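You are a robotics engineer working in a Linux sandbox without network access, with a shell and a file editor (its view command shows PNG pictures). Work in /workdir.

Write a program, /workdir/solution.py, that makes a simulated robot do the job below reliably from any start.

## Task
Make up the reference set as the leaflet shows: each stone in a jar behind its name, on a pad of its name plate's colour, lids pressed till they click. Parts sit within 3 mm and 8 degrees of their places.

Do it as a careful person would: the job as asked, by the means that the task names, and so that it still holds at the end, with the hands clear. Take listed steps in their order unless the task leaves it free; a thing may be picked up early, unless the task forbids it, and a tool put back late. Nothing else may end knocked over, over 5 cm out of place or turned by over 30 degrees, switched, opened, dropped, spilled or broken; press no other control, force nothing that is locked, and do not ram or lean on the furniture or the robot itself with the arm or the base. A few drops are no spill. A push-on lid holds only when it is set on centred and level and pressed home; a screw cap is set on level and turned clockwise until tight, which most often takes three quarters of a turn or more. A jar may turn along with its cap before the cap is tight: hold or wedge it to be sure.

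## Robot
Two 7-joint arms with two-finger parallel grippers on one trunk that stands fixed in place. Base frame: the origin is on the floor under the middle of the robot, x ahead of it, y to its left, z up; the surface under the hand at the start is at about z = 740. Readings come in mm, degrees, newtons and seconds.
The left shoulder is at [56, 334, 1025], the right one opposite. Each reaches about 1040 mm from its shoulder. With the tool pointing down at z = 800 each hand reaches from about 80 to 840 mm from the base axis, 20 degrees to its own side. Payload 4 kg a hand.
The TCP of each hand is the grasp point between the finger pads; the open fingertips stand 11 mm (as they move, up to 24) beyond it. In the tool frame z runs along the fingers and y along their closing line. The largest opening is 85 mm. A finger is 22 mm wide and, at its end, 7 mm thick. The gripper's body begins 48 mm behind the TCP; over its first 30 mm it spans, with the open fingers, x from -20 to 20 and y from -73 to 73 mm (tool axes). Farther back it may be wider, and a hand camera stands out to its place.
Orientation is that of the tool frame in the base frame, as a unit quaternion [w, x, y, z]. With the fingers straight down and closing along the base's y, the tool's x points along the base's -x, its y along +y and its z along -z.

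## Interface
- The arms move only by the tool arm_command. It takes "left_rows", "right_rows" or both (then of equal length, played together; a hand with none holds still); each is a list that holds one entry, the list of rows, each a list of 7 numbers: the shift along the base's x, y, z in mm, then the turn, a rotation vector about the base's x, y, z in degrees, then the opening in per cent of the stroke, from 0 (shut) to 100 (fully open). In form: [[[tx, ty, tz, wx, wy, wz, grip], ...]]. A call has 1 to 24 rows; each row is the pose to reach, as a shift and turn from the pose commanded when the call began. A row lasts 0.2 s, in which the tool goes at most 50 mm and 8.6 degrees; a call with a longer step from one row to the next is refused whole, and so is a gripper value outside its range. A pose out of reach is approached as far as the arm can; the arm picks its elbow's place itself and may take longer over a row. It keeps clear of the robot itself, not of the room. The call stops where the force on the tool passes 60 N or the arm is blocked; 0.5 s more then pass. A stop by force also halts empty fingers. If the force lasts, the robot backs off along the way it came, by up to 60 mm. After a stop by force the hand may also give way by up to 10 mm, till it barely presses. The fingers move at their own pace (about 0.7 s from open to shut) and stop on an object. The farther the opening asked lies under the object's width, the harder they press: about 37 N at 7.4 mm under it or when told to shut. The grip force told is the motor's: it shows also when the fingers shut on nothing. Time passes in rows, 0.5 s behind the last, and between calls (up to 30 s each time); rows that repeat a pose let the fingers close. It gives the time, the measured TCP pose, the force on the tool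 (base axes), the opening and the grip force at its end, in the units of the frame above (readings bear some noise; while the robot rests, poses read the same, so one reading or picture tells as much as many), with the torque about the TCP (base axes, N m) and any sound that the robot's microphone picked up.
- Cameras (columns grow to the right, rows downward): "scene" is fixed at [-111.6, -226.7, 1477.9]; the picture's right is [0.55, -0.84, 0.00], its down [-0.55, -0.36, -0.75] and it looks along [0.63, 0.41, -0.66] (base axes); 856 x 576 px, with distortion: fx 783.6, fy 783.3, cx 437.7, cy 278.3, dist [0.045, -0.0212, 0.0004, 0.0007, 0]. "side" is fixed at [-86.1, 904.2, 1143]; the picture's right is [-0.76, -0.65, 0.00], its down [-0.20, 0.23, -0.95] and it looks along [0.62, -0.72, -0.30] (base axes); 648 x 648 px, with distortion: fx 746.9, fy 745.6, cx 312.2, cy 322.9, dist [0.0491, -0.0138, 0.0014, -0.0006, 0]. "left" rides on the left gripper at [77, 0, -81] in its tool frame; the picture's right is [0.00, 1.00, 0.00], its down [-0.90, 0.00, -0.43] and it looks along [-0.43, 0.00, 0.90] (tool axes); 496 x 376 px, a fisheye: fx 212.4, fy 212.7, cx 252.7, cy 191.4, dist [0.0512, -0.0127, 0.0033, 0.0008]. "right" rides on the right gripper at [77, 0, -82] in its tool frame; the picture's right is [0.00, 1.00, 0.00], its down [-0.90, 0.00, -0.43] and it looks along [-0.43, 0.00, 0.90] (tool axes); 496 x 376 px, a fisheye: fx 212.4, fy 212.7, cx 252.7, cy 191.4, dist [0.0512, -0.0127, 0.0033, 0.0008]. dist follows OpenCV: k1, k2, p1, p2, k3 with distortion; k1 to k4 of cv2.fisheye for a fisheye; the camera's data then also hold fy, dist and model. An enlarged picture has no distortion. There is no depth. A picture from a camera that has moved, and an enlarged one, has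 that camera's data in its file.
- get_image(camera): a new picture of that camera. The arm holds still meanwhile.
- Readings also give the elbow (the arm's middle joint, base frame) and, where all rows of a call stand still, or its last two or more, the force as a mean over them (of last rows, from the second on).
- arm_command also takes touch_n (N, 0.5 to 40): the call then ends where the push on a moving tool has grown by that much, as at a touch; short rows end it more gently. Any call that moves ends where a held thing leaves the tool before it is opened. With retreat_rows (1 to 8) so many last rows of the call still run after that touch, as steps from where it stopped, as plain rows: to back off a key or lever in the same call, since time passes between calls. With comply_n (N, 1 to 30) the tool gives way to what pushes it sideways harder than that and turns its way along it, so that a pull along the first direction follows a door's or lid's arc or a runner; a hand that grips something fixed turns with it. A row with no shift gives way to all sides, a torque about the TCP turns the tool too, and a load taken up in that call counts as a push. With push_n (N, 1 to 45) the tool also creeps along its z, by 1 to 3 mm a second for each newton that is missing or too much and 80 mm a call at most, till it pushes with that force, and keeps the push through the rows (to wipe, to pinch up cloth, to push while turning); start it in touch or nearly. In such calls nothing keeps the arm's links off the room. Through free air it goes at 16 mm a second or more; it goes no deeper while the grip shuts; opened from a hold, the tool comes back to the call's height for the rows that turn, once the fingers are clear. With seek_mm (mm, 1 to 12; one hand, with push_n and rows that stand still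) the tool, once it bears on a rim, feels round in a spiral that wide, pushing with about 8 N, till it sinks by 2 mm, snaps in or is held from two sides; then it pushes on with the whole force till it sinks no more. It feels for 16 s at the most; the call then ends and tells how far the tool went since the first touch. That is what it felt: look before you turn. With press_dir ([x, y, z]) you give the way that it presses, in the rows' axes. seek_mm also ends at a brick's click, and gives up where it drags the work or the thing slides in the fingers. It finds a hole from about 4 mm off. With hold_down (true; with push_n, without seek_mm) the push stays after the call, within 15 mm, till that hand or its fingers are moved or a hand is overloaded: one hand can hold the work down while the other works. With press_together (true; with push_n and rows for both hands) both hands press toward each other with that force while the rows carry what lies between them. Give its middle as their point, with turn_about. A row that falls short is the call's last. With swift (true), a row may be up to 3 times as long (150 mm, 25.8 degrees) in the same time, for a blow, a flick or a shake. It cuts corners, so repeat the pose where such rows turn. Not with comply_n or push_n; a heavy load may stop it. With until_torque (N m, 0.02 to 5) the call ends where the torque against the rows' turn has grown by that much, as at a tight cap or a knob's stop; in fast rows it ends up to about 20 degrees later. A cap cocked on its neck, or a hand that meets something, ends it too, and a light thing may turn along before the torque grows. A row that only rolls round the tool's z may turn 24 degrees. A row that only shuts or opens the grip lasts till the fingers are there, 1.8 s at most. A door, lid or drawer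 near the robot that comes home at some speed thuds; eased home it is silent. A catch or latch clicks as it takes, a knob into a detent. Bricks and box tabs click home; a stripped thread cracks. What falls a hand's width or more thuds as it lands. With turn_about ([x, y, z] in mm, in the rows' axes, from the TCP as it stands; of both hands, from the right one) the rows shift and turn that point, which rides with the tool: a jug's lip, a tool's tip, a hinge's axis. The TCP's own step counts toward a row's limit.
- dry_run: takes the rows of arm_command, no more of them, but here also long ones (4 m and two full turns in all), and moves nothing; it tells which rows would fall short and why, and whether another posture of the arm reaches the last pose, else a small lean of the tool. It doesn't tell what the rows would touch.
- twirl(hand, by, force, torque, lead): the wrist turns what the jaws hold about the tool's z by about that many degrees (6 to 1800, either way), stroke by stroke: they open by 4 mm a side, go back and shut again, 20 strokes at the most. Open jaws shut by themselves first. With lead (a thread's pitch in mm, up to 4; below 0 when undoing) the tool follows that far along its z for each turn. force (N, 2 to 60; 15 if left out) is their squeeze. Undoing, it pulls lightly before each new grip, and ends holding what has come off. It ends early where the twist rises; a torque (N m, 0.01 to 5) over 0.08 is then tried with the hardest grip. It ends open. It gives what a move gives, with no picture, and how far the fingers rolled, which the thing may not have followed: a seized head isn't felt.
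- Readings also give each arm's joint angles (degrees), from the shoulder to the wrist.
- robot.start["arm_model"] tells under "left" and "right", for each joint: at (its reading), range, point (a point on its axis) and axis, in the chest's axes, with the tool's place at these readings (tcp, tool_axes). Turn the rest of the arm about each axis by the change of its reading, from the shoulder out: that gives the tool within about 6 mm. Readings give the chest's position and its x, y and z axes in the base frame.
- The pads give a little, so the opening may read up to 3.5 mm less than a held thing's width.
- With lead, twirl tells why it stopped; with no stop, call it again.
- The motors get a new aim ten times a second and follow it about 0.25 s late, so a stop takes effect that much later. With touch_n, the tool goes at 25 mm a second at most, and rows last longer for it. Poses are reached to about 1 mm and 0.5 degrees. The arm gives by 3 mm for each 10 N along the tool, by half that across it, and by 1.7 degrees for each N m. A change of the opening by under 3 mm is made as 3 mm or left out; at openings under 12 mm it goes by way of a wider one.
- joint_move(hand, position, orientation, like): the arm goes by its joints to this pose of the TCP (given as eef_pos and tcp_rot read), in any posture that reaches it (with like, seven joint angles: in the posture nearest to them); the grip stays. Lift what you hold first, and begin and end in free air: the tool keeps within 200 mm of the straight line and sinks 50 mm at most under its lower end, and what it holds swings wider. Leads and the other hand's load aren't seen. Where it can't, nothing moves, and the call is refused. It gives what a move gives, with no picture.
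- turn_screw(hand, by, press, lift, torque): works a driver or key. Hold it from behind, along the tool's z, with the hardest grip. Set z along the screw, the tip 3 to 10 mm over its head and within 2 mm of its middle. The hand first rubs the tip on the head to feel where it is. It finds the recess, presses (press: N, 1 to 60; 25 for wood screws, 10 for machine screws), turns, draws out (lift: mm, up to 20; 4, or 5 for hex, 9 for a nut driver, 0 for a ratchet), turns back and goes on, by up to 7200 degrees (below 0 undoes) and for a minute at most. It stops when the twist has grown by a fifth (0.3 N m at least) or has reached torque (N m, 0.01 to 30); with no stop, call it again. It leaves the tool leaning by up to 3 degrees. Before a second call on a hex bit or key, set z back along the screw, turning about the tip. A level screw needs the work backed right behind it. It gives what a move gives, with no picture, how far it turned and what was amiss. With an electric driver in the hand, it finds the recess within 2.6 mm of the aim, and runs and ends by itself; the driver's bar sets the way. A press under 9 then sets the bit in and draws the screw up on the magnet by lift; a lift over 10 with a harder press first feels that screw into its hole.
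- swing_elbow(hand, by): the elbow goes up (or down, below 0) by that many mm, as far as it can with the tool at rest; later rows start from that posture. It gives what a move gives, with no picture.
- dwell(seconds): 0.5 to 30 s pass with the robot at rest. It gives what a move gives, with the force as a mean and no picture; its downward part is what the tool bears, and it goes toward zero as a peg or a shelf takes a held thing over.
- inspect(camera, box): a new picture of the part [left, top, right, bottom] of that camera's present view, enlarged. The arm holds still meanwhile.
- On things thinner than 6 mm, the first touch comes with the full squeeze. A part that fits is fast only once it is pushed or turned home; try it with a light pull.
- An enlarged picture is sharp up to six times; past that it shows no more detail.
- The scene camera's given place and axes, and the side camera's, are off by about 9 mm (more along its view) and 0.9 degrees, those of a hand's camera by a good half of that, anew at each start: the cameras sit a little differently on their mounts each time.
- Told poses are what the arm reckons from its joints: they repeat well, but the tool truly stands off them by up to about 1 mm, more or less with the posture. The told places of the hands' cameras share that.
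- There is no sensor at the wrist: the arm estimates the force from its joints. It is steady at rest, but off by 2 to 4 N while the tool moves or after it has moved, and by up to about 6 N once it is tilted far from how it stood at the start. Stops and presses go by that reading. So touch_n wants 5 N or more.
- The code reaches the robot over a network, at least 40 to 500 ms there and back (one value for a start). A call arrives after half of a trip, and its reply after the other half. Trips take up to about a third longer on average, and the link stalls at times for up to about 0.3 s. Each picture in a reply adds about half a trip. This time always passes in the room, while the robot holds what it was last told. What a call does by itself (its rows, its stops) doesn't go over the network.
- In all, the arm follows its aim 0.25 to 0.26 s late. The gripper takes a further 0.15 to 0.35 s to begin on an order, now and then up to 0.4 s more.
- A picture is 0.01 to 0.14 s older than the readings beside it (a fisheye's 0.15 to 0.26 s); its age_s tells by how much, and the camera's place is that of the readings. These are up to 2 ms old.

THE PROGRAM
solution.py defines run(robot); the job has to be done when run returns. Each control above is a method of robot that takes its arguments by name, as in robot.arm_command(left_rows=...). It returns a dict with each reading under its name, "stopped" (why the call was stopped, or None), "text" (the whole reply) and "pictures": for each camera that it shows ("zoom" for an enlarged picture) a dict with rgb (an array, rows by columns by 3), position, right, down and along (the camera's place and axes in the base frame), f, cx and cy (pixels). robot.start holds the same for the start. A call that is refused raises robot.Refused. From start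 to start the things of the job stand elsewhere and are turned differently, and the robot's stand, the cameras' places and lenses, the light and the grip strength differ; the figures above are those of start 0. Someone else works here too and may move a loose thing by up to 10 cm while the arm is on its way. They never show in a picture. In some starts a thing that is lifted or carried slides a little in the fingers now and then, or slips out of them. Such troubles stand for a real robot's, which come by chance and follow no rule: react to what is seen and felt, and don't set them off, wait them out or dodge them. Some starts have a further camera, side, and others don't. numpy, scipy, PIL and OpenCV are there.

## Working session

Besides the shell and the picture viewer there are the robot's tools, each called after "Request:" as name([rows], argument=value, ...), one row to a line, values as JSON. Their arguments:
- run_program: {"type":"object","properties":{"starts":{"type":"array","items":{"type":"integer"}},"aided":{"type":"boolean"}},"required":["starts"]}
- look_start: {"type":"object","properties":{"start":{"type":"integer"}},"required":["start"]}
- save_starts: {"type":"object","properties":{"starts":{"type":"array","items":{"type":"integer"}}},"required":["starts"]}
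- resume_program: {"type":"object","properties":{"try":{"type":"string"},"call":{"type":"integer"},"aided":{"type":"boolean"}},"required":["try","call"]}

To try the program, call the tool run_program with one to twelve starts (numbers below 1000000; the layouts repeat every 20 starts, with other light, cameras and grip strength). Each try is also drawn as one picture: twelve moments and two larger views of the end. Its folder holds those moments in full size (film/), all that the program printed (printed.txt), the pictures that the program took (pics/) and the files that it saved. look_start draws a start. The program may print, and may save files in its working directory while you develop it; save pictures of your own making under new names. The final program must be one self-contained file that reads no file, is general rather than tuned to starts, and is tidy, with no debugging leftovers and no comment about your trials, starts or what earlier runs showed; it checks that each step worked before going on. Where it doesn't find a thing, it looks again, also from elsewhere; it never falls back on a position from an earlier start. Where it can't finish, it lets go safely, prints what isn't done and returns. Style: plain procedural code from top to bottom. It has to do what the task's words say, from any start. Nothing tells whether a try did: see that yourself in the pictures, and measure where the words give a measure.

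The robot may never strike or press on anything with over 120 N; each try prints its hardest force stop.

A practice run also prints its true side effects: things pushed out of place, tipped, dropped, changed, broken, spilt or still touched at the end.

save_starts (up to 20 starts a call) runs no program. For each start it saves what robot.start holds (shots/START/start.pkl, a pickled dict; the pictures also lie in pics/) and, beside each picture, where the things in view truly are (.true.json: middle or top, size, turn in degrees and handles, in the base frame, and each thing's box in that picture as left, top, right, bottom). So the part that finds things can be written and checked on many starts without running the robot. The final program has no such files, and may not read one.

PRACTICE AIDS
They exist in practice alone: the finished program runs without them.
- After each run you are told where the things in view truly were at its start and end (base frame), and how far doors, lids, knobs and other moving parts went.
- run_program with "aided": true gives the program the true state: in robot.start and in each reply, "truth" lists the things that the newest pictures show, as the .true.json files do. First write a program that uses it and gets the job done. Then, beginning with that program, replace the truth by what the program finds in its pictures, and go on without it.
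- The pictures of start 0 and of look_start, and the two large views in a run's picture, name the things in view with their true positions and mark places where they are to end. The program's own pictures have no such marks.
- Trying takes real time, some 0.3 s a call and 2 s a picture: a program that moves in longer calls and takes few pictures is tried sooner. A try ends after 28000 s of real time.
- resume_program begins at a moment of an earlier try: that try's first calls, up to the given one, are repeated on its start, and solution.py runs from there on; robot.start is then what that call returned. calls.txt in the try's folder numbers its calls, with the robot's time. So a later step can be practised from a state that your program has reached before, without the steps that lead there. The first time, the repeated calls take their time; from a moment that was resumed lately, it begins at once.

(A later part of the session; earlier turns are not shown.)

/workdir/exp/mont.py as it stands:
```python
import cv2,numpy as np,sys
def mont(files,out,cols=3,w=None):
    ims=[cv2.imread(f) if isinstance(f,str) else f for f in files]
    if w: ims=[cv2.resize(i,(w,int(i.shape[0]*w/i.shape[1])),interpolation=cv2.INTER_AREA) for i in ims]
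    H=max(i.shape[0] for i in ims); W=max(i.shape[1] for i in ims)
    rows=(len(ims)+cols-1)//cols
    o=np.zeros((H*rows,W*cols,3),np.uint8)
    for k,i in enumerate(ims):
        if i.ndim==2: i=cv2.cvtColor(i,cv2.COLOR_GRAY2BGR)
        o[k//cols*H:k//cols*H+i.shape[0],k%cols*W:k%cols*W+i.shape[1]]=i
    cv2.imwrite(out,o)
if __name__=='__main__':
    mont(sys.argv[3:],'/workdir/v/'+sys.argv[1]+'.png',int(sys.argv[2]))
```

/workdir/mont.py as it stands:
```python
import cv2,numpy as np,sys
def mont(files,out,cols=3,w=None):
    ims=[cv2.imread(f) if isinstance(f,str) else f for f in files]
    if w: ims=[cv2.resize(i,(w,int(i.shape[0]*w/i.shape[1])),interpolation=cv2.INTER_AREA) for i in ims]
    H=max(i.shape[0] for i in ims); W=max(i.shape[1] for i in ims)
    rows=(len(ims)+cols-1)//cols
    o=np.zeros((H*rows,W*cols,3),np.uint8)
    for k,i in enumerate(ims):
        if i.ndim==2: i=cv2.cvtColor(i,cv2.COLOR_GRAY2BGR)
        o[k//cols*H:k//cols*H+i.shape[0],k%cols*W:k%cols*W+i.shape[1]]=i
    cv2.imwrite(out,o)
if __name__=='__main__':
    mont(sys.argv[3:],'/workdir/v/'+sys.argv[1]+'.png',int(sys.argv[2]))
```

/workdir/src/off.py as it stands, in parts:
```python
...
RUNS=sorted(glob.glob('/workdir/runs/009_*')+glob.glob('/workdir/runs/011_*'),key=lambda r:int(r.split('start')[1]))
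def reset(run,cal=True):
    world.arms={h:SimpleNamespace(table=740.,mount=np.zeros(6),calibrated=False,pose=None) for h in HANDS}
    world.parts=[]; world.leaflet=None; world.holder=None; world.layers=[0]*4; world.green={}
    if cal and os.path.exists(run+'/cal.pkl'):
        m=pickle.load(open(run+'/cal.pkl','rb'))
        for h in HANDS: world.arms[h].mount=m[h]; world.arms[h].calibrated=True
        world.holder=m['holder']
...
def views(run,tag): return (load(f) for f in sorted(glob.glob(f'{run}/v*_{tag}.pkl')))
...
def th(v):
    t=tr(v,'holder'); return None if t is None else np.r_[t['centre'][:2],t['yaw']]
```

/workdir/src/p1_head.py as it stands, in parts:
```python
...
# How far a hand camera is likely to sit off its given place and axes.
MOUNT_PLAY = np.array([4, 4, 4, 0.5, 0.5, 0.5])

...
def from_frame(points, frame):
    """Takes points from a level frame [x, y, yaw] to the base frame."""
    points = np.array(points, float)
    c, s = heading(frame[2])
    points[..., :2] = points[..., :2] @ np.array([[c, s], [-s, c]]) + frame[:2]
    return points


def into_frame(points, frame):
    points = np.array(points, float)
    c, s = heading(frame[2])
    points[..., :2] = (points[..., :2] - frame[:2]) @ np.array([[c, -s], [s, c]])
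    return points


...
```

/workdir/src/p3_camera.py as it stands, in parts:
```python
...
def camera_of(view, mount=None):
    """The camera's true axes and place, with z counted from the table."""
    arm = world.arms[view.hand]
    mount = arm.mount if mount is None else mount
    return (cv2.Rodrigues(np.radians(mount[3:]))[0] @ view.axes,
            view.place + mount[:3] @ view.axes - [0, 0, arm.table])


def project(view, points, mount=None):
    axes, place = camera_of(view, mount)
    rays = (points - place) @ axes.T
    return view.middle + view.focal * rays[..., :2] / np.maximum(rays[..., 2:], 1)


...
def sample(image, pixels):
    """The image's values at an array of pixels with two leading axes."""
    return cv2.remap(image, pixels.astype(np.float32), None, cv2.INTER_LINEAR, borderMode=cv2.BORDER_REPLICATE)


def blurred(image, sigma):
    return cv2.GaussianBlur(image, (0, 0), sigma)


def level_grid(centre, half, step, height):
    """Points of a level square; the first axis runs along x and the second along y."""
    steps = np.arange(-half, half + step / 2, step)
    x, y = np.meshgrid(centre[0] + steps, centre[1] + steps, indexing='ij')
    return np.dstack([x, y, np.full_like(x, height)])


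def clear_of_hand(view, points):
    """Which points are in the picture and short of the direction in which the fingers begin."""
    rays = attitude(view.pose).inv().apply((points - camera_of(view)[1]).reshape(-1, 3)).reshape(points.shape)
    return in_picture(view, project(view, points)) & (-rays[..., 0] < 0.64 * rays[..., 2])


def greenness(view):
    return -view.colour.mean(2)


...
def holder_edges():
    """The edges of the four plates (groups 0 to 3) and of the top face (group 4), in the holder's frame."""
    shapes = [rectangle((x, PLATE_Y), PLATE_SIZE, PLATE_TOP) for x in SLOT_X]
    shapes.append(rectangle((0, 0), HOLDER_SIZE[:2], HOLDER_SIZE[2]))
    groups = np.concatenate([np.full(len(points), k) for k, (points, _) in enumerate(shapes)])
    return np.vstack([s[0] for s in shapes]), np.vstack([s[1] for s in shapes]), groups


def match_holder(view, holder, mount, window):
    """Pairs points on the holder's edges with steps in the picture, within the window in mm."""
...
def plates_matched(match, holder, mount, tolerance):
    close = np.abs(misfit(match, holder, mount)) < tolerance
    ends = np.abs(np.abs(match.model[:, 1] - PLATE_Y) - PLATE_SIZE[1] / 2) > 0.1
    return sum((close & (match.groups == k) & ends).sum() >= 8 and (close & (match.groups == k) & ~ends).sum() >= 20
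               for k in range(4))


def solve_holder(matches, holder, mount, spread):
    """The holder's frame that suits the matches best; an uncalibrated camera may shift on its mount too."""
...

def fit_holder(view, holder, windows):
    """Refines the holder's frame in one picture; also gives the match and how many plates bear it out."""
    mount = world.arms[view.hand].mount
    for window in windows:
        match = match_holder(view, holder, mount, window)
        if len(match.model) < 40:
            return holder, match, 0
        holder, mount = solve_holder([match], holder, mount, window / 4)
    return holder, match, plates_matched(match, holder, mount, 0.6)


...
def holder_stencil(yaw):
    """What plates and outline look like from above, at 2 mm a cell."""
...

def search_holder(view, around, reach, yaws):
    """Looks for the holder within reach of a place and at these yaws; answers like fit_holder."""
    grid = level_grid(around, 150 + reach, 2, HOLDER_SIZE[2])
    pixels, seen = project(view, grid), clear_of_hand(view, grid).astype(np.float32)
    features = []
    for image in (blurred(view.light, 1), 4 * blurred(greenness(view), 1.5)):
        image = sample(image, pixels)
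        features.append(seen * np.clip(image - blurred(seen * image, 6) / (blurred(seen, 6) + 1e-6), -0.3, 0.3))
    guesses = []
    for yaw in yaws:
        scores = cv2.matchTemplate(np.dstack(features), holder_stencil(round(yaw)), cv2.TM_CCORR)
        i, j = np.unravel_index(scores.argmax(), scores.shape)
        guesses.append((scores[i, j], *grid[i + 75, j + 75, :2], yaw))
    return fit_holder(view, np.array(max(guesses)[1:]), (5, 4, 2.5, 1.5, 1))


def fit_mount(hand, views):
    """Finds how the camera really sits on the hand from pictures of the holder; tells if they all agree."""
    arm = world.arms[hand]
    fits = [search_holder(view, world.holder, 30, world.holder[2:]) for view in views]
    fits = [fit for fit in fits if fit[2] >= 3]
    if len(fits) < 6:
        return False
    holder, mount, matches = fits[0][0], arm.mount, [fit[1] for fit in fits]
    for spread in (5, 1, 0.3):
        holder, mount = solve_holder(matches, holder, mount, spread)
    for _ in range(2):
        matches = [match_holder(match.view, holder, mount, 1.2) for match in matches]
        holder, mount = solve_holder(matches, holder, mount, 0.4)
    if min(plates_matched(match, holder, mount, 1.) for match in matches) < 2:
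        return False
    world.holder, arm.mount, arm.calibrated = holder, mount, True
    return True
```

```bash
cd /workdir/src; cat > t2.py <<'E'
from off import *
ims=[]
def show(v,m):
    im=v.rgb[...,::-1].copy()
    if th(v) is not None:
        for p in project(v,from_frame(holder_edges()[0],th(v))): cv2.circle(im,tuple(np.round(p).astype(int)),0,(0,255,255))
    for p in m.found: cv2.circle(im,tuple(np.round(p).astype(int)),0,(0,0,255))
    ims.append(im)
run=[r for r in RUNS if r.endswith('t12')][0]; reset(run,False)
V=[v for v in views(run,'cal') if v.hand=='left']
for v in V[::2]:
    h,m,n=search_holder(v,th(v),30,th(v)[2:]); print(h,n,th(v),np.bincount(m.groups)); show(v,m)
for k in ('t11','t3'):
    run=[r for r in RUNS if r.endswith(k)][0]; reset(run,False)
    for v in [list(views(run,'survey'))[i] for i in (2,3,6,7)]:
        h,m,n=search_holder(v,camera_of(v)[1][:2]+[50,0],200,range(-180,180,4)); print(h,n,th(v)); show(v,m)
mont(ims,'../v/a.png',4,480)
E
python t2.py; head -5 ../runs/011_start12/log.txt
```

```text
[457.95 207.06 -20.81] 4 [454. 204. -20.] [ 70  70  70  70 408]
[465.73 202.77 -22.84] 1 [454. 204. -20.] [ 30  57  56  70 100]
[450.99 202.84 -20.8 ] 4 [454. 204. -20.] [ 70  70  70  70 397]
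[436.74 188.4  -19.2 ] 1 [454. 204. -20.] [ 68  56  58  33 164]
[885.88  94.   -92.9 ] 1 [ 413.   92. -162.]
[ 412.64   88.49 -162.3 ] 4 [ 413.   92. -162.]
[858.   169.89 -96.41] 0 [ 413.   92. -162.]
[ 397.04  165.19 -147.93] 0 [ 413.   92. -162.]
[626.2   67.59 -90.33] 2 [630. 209. -90.]
[272.14  82.16  82.06] 0 [630. 209. -90.]
[631.26 210.56 -90.41] 4 [630. 209. -90.]
[316.42  70.46 -81.84] 0 [630. 209. -90.]
112.1 == jar 0 left [449. 343.]
125.6 grip 0.2 (array([449.4, 342.9, 773.9, 241. ,  -0. ,  -0.2]), 45.4, 32.2, [-0.2, 0.5, 0.0])
127.1 lifted in hand [ 0.1 -0.2 -0.1] yaw 20.0 tilt 0 (45.4, 32.5)
130.0 held in hand [ 0.   0.8 -0.9] yaw 19.7 tilt 0 (45.4, 32.6)
134.9 lower short 2.2 err [-0.4 -0.1] (array([364. , 247.2, 789.7, 239.7,  -0. ,  -0.2]), 45.4, 32.4, [0.0, 0.7, -0.1]) ["stopped in row 7 (left hand): the force on the tool changed by as much as was asked; the commanded pose now lies on the row's line"]
```

View /workdir/v/a.png

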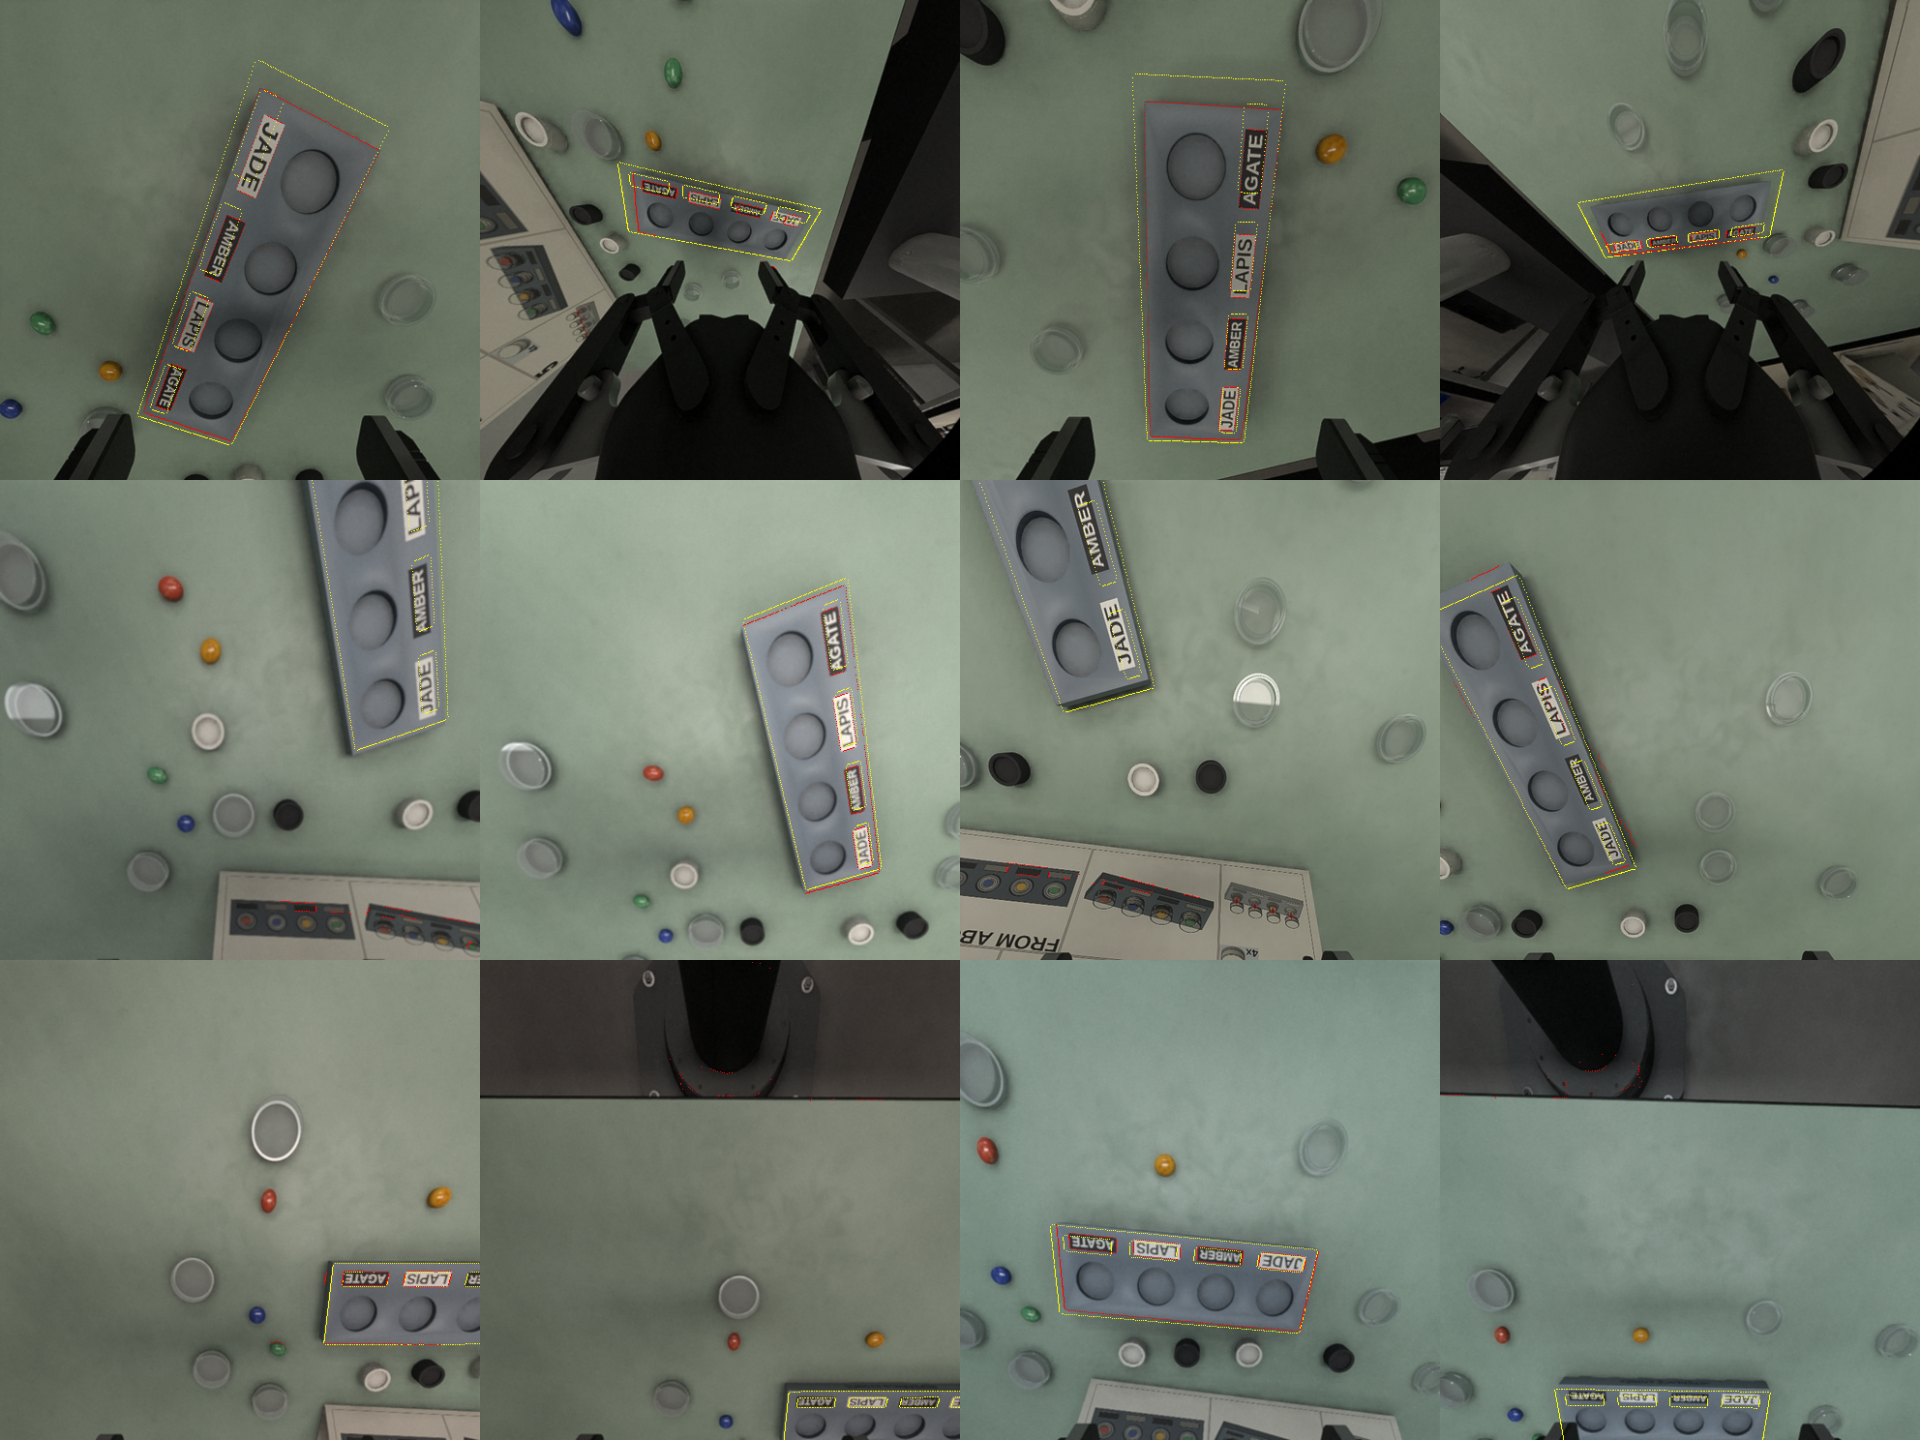

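```bash
cd /workdir/src; python - <<'E'
s=open('p3_camera.py').read()
s=s.replace('''def fit_holder(view, holder, windows):
    """Refines the holder's frame in one picture; also gives the match and how many plates bear it out."""
    mount = world.arms[view.hand].mount
    for window in windows:
        match = match_holder(view, holder, mount, window)
        if len(match.model) < 40:
            return holder, match, 0
        holder, mount = solve_holder([match], holder, mount, window / 4)
    return holder, match, plates_matched(match, holder, mount, 0.6)
''','''def fit_holder(view, holder, mount, windows):
    """Refines the holder's frame in one picture, and counts the plates that bear it out."""
    for window in windows:
        match = match_holder(view, holder, mount, window)
        if len(match.model) < 40:
            return SimpleNamespace(holder=holder, match=match, plates=0)
        holder, mount = solve_holder([match], holder, mount, window / 4)
    return SimpleNamespace(holder=holder, match=match, plates=plates_matched(match, holder, mount, 0.6))
''')
a=s.index('def search_holder')
s=s[:a]+'''def search_holder(view, around, reach, yaws):
    """Looks for the holder within reach of a place and at these yaws; answers like fit_holder."""
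    arm = world.arms[view.hand]
    grid = level_grid(around, 150 + reach, 2, HOLDER_SIZE[2])
    seen = (clear_of_hand(view, grid) & ~behind_leaflet(grid)).astype(np.float32)
    images = blurred(view.light, 1), 4 * blurred(greenness(view), 1.5)
    fits = []
    for rise in (0,) if arm.calibrated else (0, -10, 10):
        mount = arm.mount + [0, 0, rise, 0, 0, 0]
        layers = [sample(image, project(view, grid, mount)) for image in images]
        features = np.dstack([seen * np.clip(layer - blurred(seen * layer, 6) / (blurred(seen, 6) + 1e-6), -0.3, 0.3)
                              for layer in layers])
        guesses = []
        for yaw in yaws:
            scores = cv2.matchTemplate(features, holder_stencil(round(yaw)), cv2.TM_CCORR)
            i, j = np.unravel_index(scores.argmax(), scores.shape)
            guesses.append((scores[i, j], *grid[i + 75, j + 75, :2], yaw))
        fits.append(fit_holder(view, np.array(max(guesses)[1:]), mount, (5, 4, 2.5, 1.5, 1)))
        if fits[-1].plates == 4:
            break
    return max(fits, key=lambda fit: fit.plates)


def fit_mount(hand, views):
    """Finds how the camera really sits on the hand from pictures of the holder; tells if they all agree."""
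    arm = world.arms[hand]
    fits = [search_holder(view, world.holder, 30, world.holder[2:]) for view in views]
    fits = [fit for fit in fits if fit.plates >= 3]
    if len(fits) < 3:
        return False
    holder, mount, matches = fits[0].holder, arm.mount, [fit.match for fit in fits]
    for spread in (5, 1, 0.3):
        holder, mount = solve_holder(matches, holder, mount, spread)
    for window in (3, 1.5, 1.2):
        matches = [match_holder(view, holder, mount, window) for view in views]
        holder, mount = solve_holder(matches, holder, mount, window / 3)
    if min(plates_matched(match, holder, mount, 1.) for match in matches) < 2:
        return False
    world.holder, arm.mount, arm.calibrated = holder, mount, True
    return True
'''
s=s.replace('''def greenness(view):''','''def behind_leaflet(points):
    if world.leaflet is None:
        return np.zeros(points.shape[:-1], bool)
    local = into_frame(points, world.leaflet)
    return (local[..., 0] > 0) & (np.abs(local[..., 1]) < LEAFLET_WIDTH / 2 + local[..., 0])


def greenness(view):''')
open('p3_camera.py','w').write(s)
E
cat > t1.py <<'E'
from off import *
from multiprocessing import Pool
cv2.setNumThreads(1)
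def job(run):
    reset(run,False); t0=time.time(); out=[]; L=[]
    V=list(views(run,'cal')); res={}
    world.holder=th(V[0])+[4,-5,.5]
    for hand in ('right','left'):
        t0=time.time(); W=[v for v in V if v.hand==hand]; ok=fit_mount(hand,W); res[hand]=world.arms[hand].mount; res['holder']=world.holder; res['holder_'+hand]=world.holder
        t1=time.time()-t0
        F=[fit_holder(v,world.holder,res[hand],(1.5,1)) for v in W]
        E=np.array([f.holder-world.holder for f in F])
        L.append(f'{run[-7:]} {hand} {ok} {world.arms[hand].mount} {world.holder-th(W[0])} spread {np.abs(E).max(0)} {"".join(str(f.plates) for f in F)} {t1:.1f}')
    pickle.dump(res,open(run+'/cal.pkl','wb'))
    return '\n'.join(L)
with Pool(2) as p:
    for r in p.imap(job,RUNS): print(r)
E
OMP_NUM_THREADS=1 OPENBLAS_NUM_THREADS=1 timeout 560 python t1.py | awk '{print}' | cut -c1-150
```

```text
_start1 right True [ 3.11 -0.22  0.19 -0.2   0.36  0.24] [-1.4  -1.06  0.02] spread [0.22 0.21 0.11] 44444444 1.2
_start1 left True [ 3.98 -3.51 -1.26 -0.26 -0.21 -0.43] [-1.17  0.61 -0.46] spread [0.24 0.22 0.08] 44444444 1.1
_start2 right True [ 3.75  1.99 -6.78 -0.33 -0.06  0.05] [ 0.22  1.08 -0.08] spread [0.13 0.19 0.05] 44444434 1.3
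_start2 left True [ 0.46 -0.37 -1.15  0.05  0.81 -0.43] [ 0.95 -0.02 -0.54] spread [0.15 0.31 0.04] 44444444 1.0
_start3 right True [-0.72 -0.8   0.67  0.57 -0.04  0.38] [ 1.64 -1.34 -0.03] spread [0.2  0.2  0.06] 44444444 1.3
_start3 left True [-3.2   0.97 -6.86  0.48 -0.22  1.01] [ 0.05 -1.09  0.54] spread [0.34 1.   0.07] 44444444 1.2
_start4 right True [-0.79  4.21 -7.9  -0.7   0.04 -0.38] [ 2.    0.58 -0.52] spread [0.09 0.18 0.07] 44444444 1.1
_start4 left True [ 4.85  2.53  1.07  0.27 -0.25  0.19] [ 1.28 -0.2  -0.07] spread [0.19 0.2  0.08] 44444444 1.1
_start5 right True [ 3.47  6.76 -6.64  0.25  0.27 -0.05] [ 1.45 -1.14 -0.3 ] spread [0.15 0.18 0.06] 44444444 1.1
_start5 left True [ 1.87  2.35 -5.42 -0.38  0.12 -0.3 ] [ 0.09 -1.34 -0.38] spread [0.3  0.15 0.06] 44444444 1.1
_start6 right True [ 1.66  5.03 -5.54  0.11 -0.89 -0.02] [ 1.46  0.25 -0.29] spread [0.23 0.23 0.05] 44444444 1.2
_start6 left True [-2.2   2.47 10.72  0.17  0.56  0.22] [ 0.25 -0.82 -0.23] spread [0.27 0.24 0.05] 44444444 1.6
_start7 right True [-2.58  1.63 -4.15  0.17  0.12 -0.18] [-1.25 -1.18  0.  ] spread [0.1  0.24 0.12] 43444444 1.4
_start7 left True [-3.43 -0.33  6.46  0.06 -0.05 -0.14] [0.31 0.85 0.08] spread [0.26 0.45 0.08] 44444444 1.1
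_start8 right True [ 1.68  4.73  7.99  0.65  0.32 -0.53] [-0.86  0.28  0.01] spread [0.22 0.23 0.04] 44444444 1.2
_start8 left True [-2.44  0.55 -1.79 -0.29  0.31  0.08] [-0.44 -0.8   0.47] spread [0.24 0.26 0.08] 44444444 1.1
_start9 right True [ 2.85  1.75 -0.11  0.18 -0.52 -0.1 ] [ 2.02 -0.41 -0.6 ] spread [0.13 0.22 0.04] 44444444 1.1
_start9 left True [ 6.56 -0.85  3.02 -0.65 -0.33 -0.41] [ 0.16 -0.34 -0.83] spread [0.2  0.44 0.04] 44444444 1.1
start10 right True [-0.31  1.98 -9.22  0.03  0.04 -0.02] [0.9  0.78 0.14] spread [0.22 0.22 0.07] 44444444 1.2
start10 left True [ 2.15  5.16 -8.25 -0.16 -0.25 -0.56] [ 0.44 -0.2   0.02] spread [0.28 0.21 0.06] 44444344 1.3
start11 right True [ 0.46 -1.47 -0.52 -0.53  0.18 -0.86] [-0.01 -1.14 -1.05] spread [0.32 0.31 0.08] 43444444 1.3
start11 left True [ 1.59  1.68  4.87  0.33 -0.21 -0.34] [-0.18  0.02 -0.2 ] spread [0.4  0.24 0.1 ] 44444444 1.2
start12 right True [ 2.44  4.1  -1.6  -0.92  0.04 -0.43] [-0.12  1.46 -0.38] spread [0.19 0.24 0.04] 44444344 1.4
start12 left True [ -2.31   0.59 -19.76  -0.37  -0.12  -0.22] [-0.27 -0.18 -0.93] spread [0.29 0.3  0.12] 44344324 1.9
start13 right True [-3.86  3.42 10.77  0.21  0.11  0.04] [ 0.14  1.28 -0.06] spread [0.23 0.13 0.04] 44444444 1.2
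start13 left True [ 1.3  -0.05 -2.83  0.23  0.31 -1.03] [ 0.46  0.48 -0.35] spread [0.2  0.12 0.03] 44444444 1.1
start14 right True [ 4.79 -2.96 -4.15  0.13 -0.28  0.04] [-1.16  1.07 -0.11] spread [0.2  0.23 0.05] 44444444 1.1
start14 left True [-0.72 -0.06  8.43 -0.61  0.26 -0.21] [ 0.55  0.44 -0.09] spread [0.26 0.13 0.05] 44444444 1.5
start16 right True [  1.72   5.75 -10.    -0.29  -0.1    0.58] [1.64 0.27 0.73] spread [0.29 0.19 0.07] 44444344 1.5
start16 left True [-7.42 -2.86 -7.54 -0.27  0.63 -0.76] [ 0.47 -1.21  0.29] spread [0.18 0.21 0.07] 44444444 1.1
start18 right True [-0.49 -5.98  3.82 -0.05 -0.25  0.01] [-2.14 -0.17 -0.27] spread [0.24 0.22 0.07] 44444444 1.1
start18 left True [ 1.8   1.12  5.37 -0.14  0.21 -0.15] [-0.4   0.32 -0.63] spread [0.17 0.08 0.03] 44444444 1.1
```

```bash
cd /workdir/src; sed -i 's/(0, -10, 10)/(0, -11, 11, -22, 22)/' p3_camera.py; sed -i 's/np.array(\[4, 4, 4, 0.5/np.array([4, 4, 8, 0.5/' p1_head.py; cat > t3.py <<'E'
from off import *
ims=[]
for run in RUNS[0::4]:
    reset(run)
    v=list(views(run,'survey'))[6]
    c=camera_of(v)[1][:2]+[50,0]
    g=level_grid(c,200,1,12); px=project(v,g); seen=clear_of_hand(v,g)
    rgb=sample(v.rgb,px)[...,::-1]*seen[...,None]
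    col=sample(blurred(v.colour,1),px); li=sample(blurred(v.light,.7),px)
    med=np.median(col[seen],0); print(med,np.median(li[seen]))
    d=col-med
    f=lambda a,s:np.repeat(np.clip(128+a*s,0,255)[...,None],3,2).astype(np.uint8)*seen[...,None]
    ims+=[rgb.astype(np.uint8),f(d[...,0],600),f(d[...,1],600),f(li-np.median(li[seen]),200)]
mont(ims,'../v/a.png',4,450)
E
python t3.py
```

```text
[-0.03 -0.16] 4.8722377
[-0.09 -0.08] 4.6812215
[-0.04 -0.15] 4.9533224
[-0.07 -0.11] 4.8428173
```

View /workdir/v/a.png

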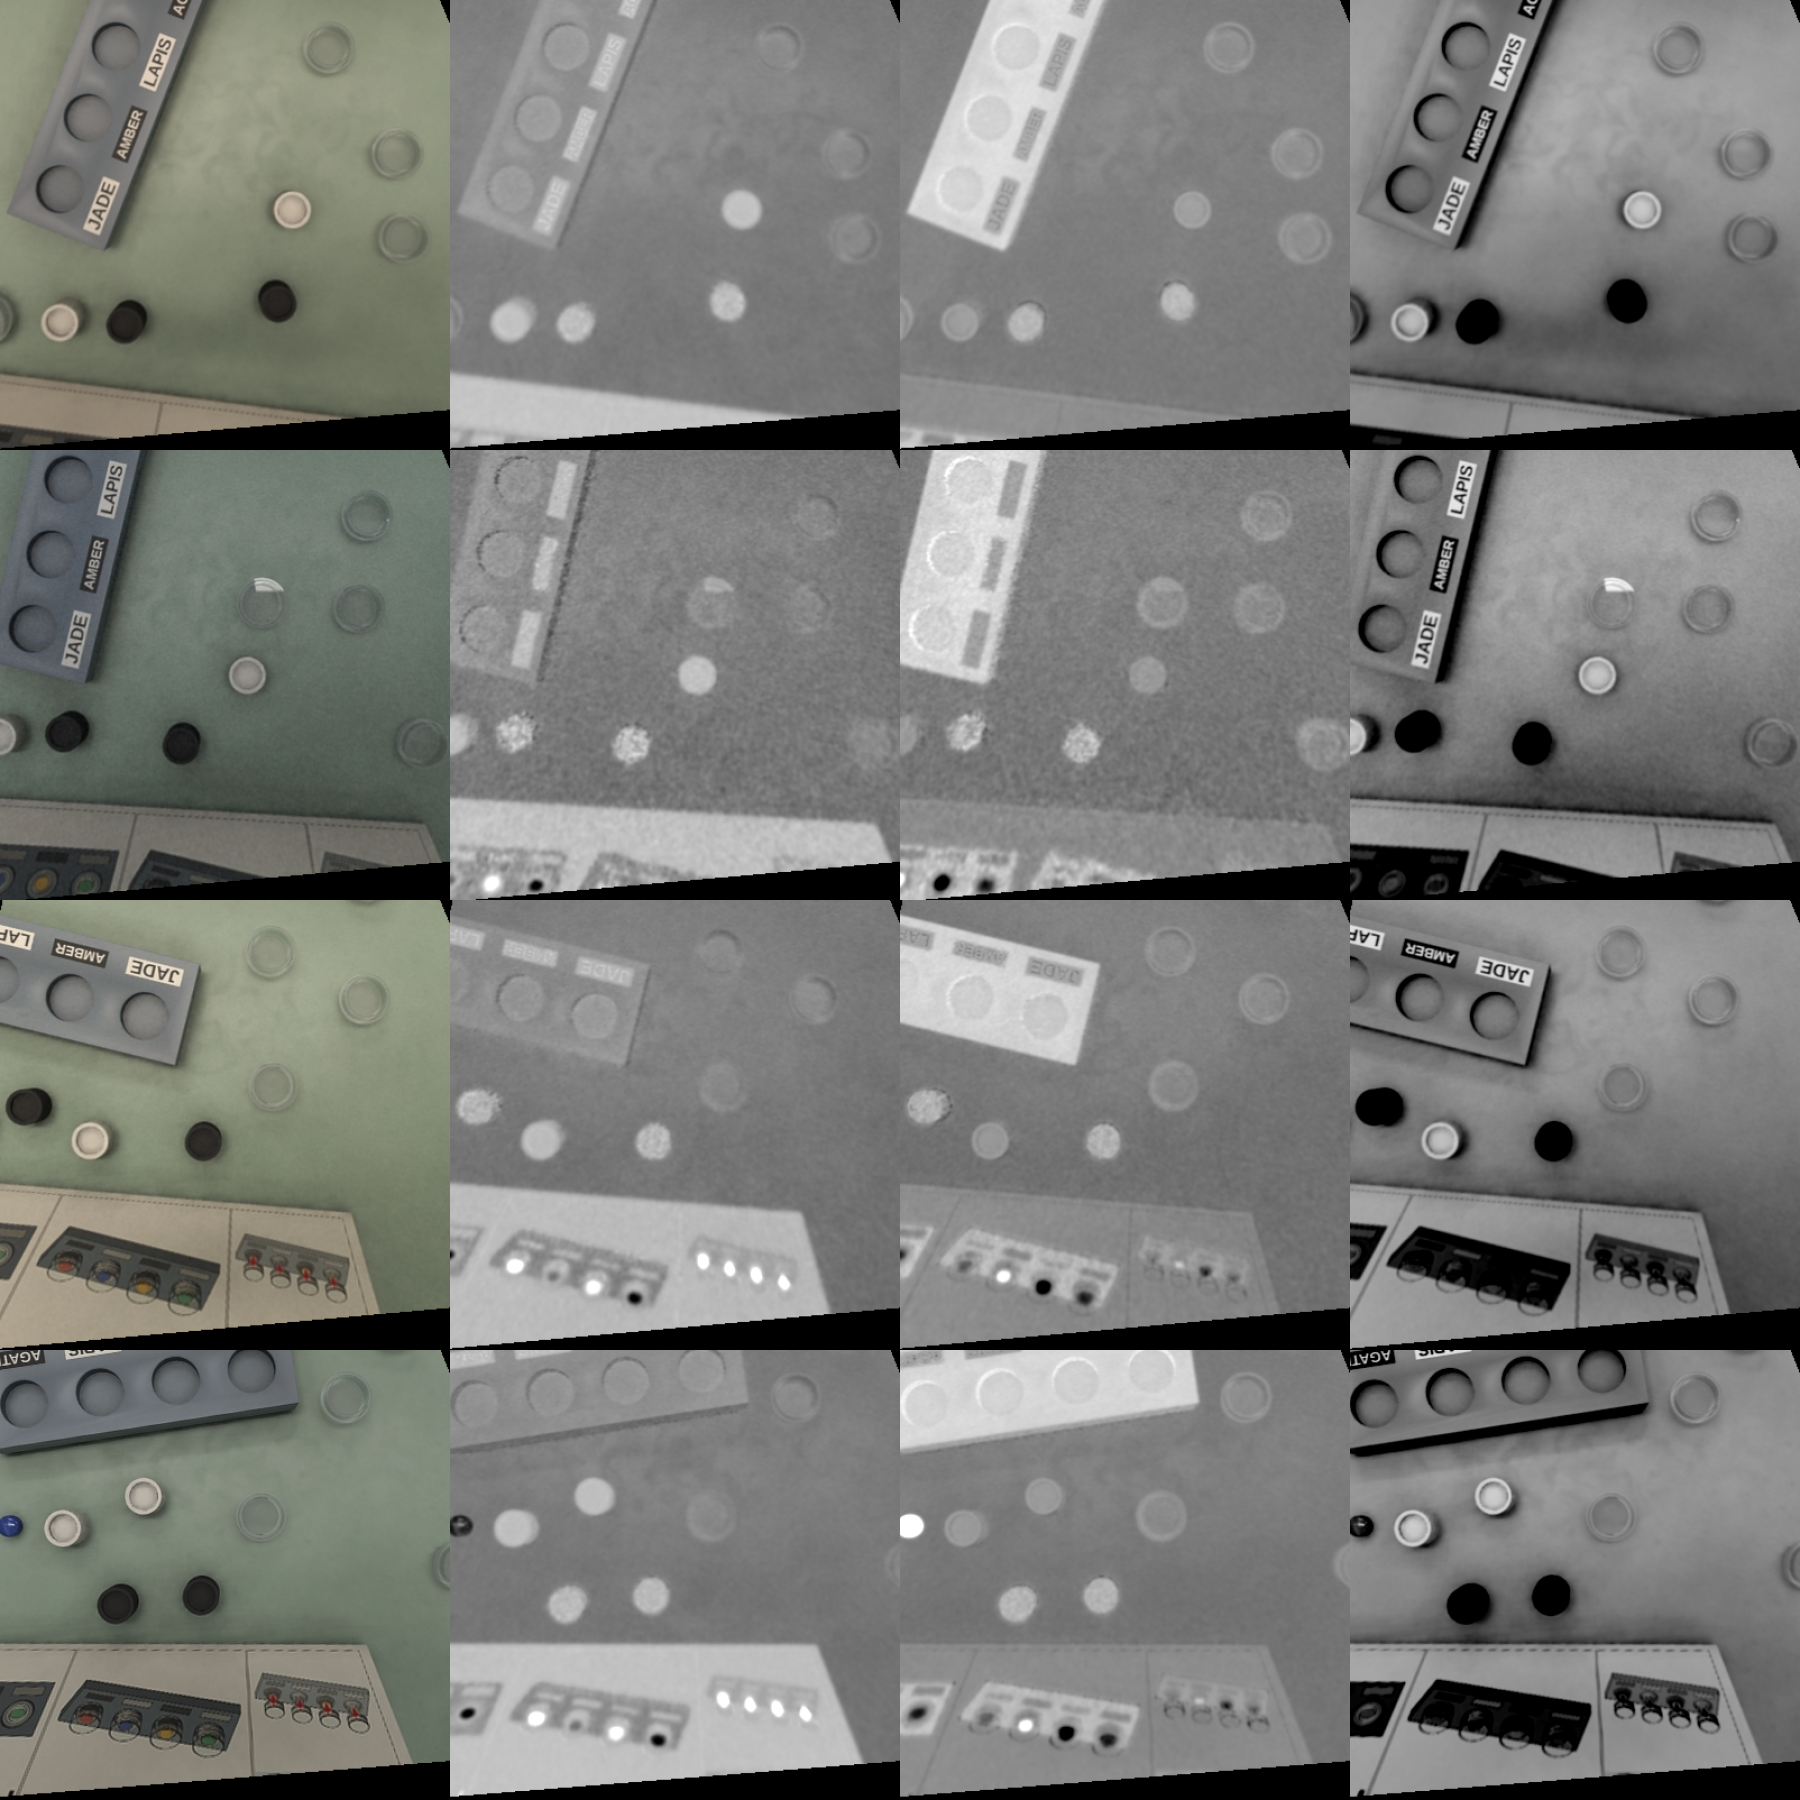

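```bash
cd /workdir/src; cat > t4.py <<'E'
from off import *
tag,kind=sys.argv[1:3]; n=int(sys.argv[3]) if len(sys.argv)>3 else 0
ims=[]
for k,run in enumerate(RUNS):
    reset(run)
    V=[v for v in views(run,tag) if kind in v.d['kind']]
    if V: ims.append(V[(k+n)%len(V)].rgb[...,::-1].copy())
mont(ims[:15],f'../v/{tag}_{kind}.png',5,380)
E
python t4.py close jar; python t4.py close lid
```

```text
(no output)
```

View /workdir/v/close_jar.png

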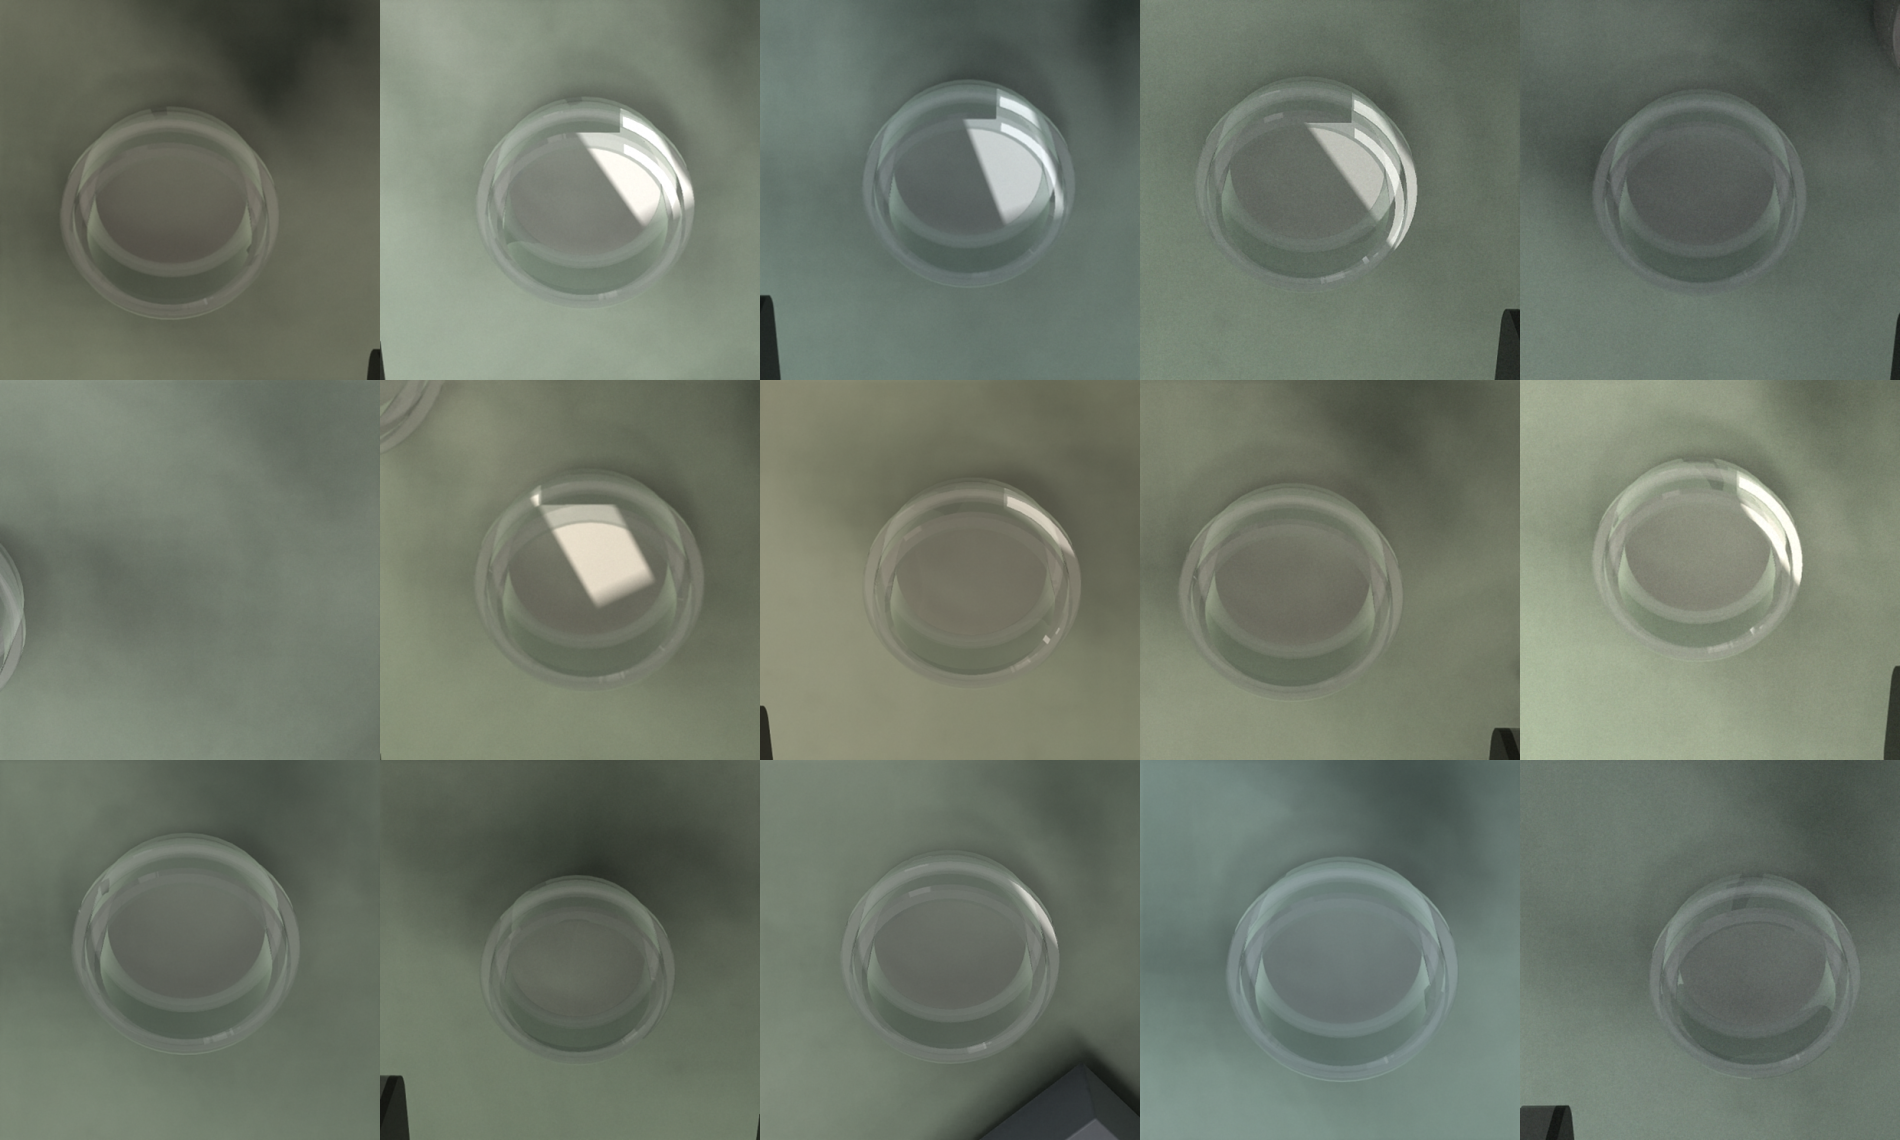

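View /workdir/v/close_lid.png

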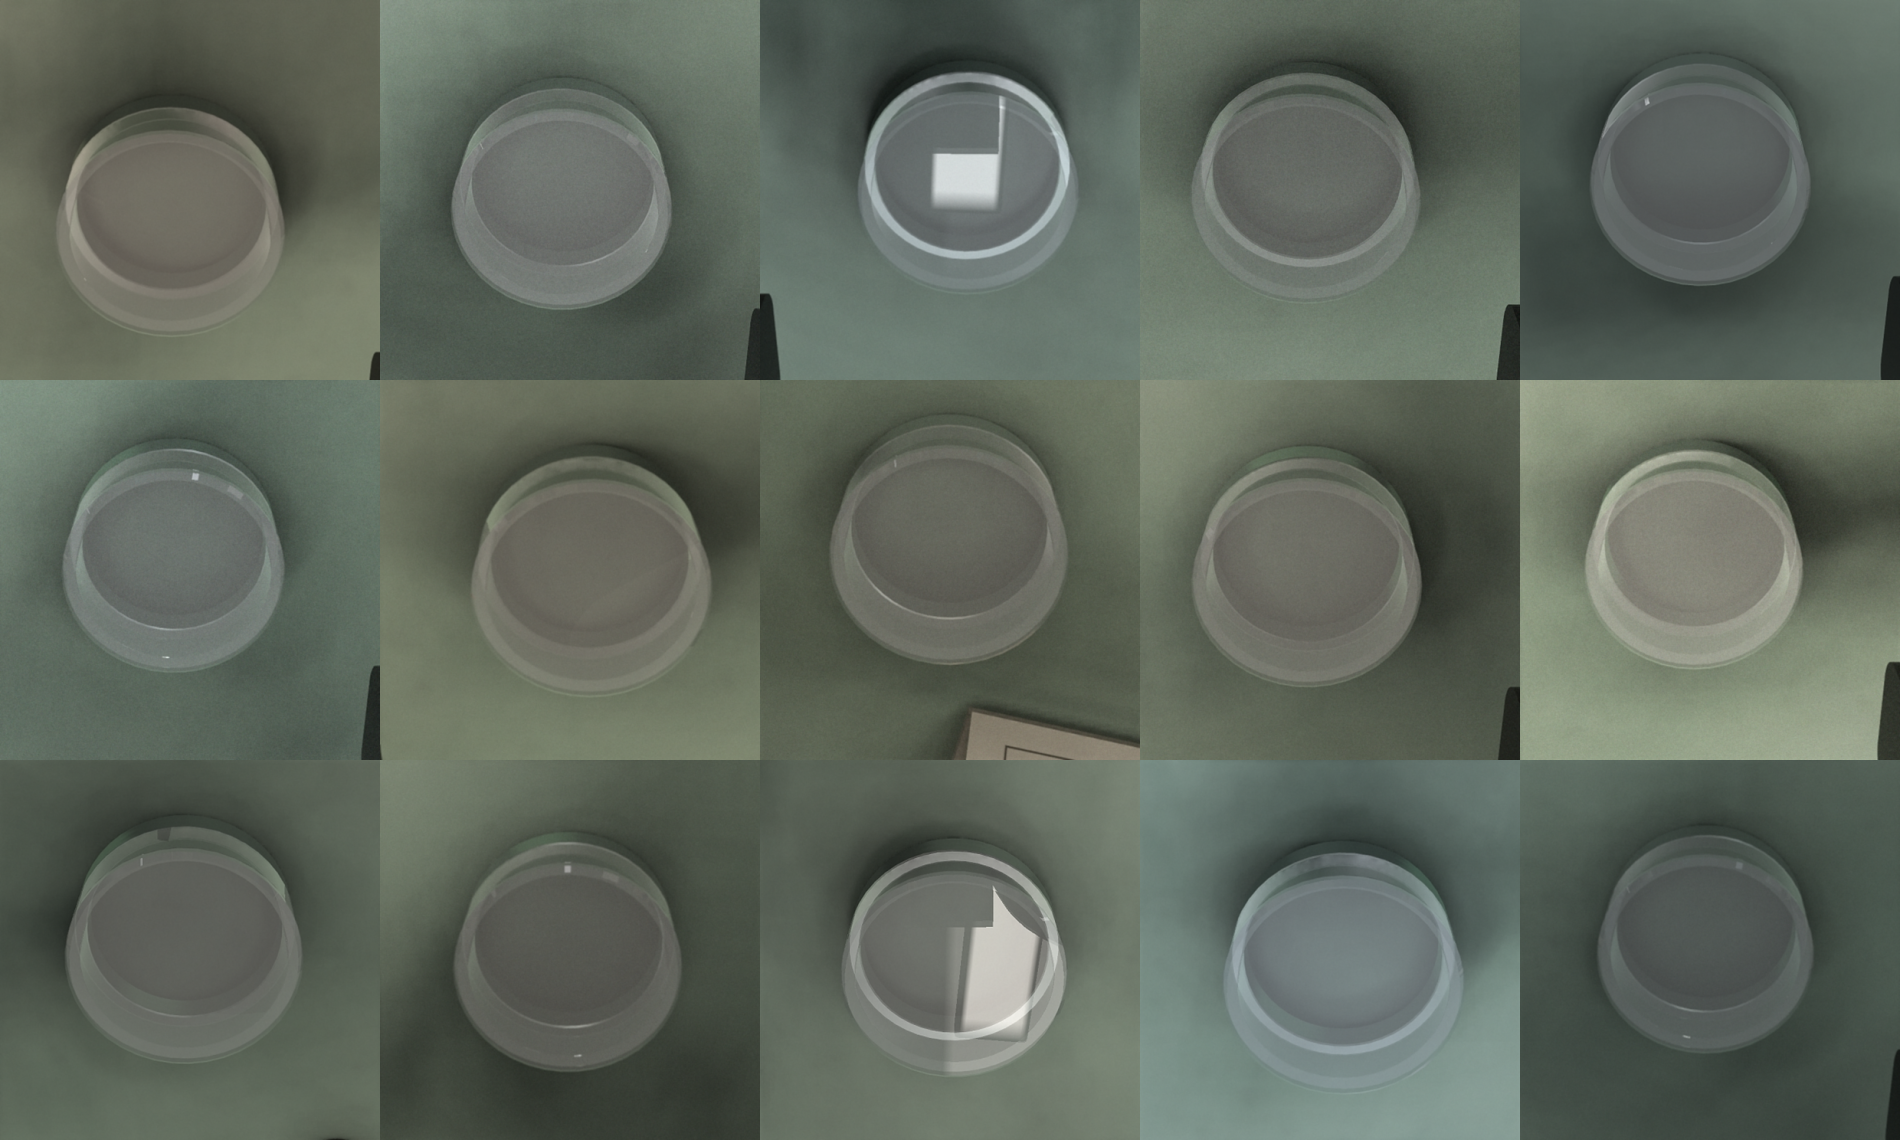

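```bash
cd /workdir/src; cat > t4.py <<'E'
from off import *
out=sys.argv[1]; n=int(sys.argv[2]); ims=[]
for j,a in enumerate(sys.argv[3:]):
    tag,kind=a.split(':'); row=[]
    for k,run in enumerate(RUNS[j%3::3]+RUNS):
        reset(run)
        V=[v for v in views(run,tag) if kind in v.d['kind'] or kind==KINDS[v.d['kind']].family]
        if V: row.append(V[k%len(V)].rgb[...,::-1].copy())
        if len(row)==n: break
    ims+=row
mont(ims,f'../v/{out}.png',n,1900//n)
E
python t4.py a 6 lifted:jar held:jar lifted:lid held:lid done:jar done:lid; python t4.py b 6 close:pad held:pad done:pad close:stone held:stone done:stone
```

```text
(no output)
```

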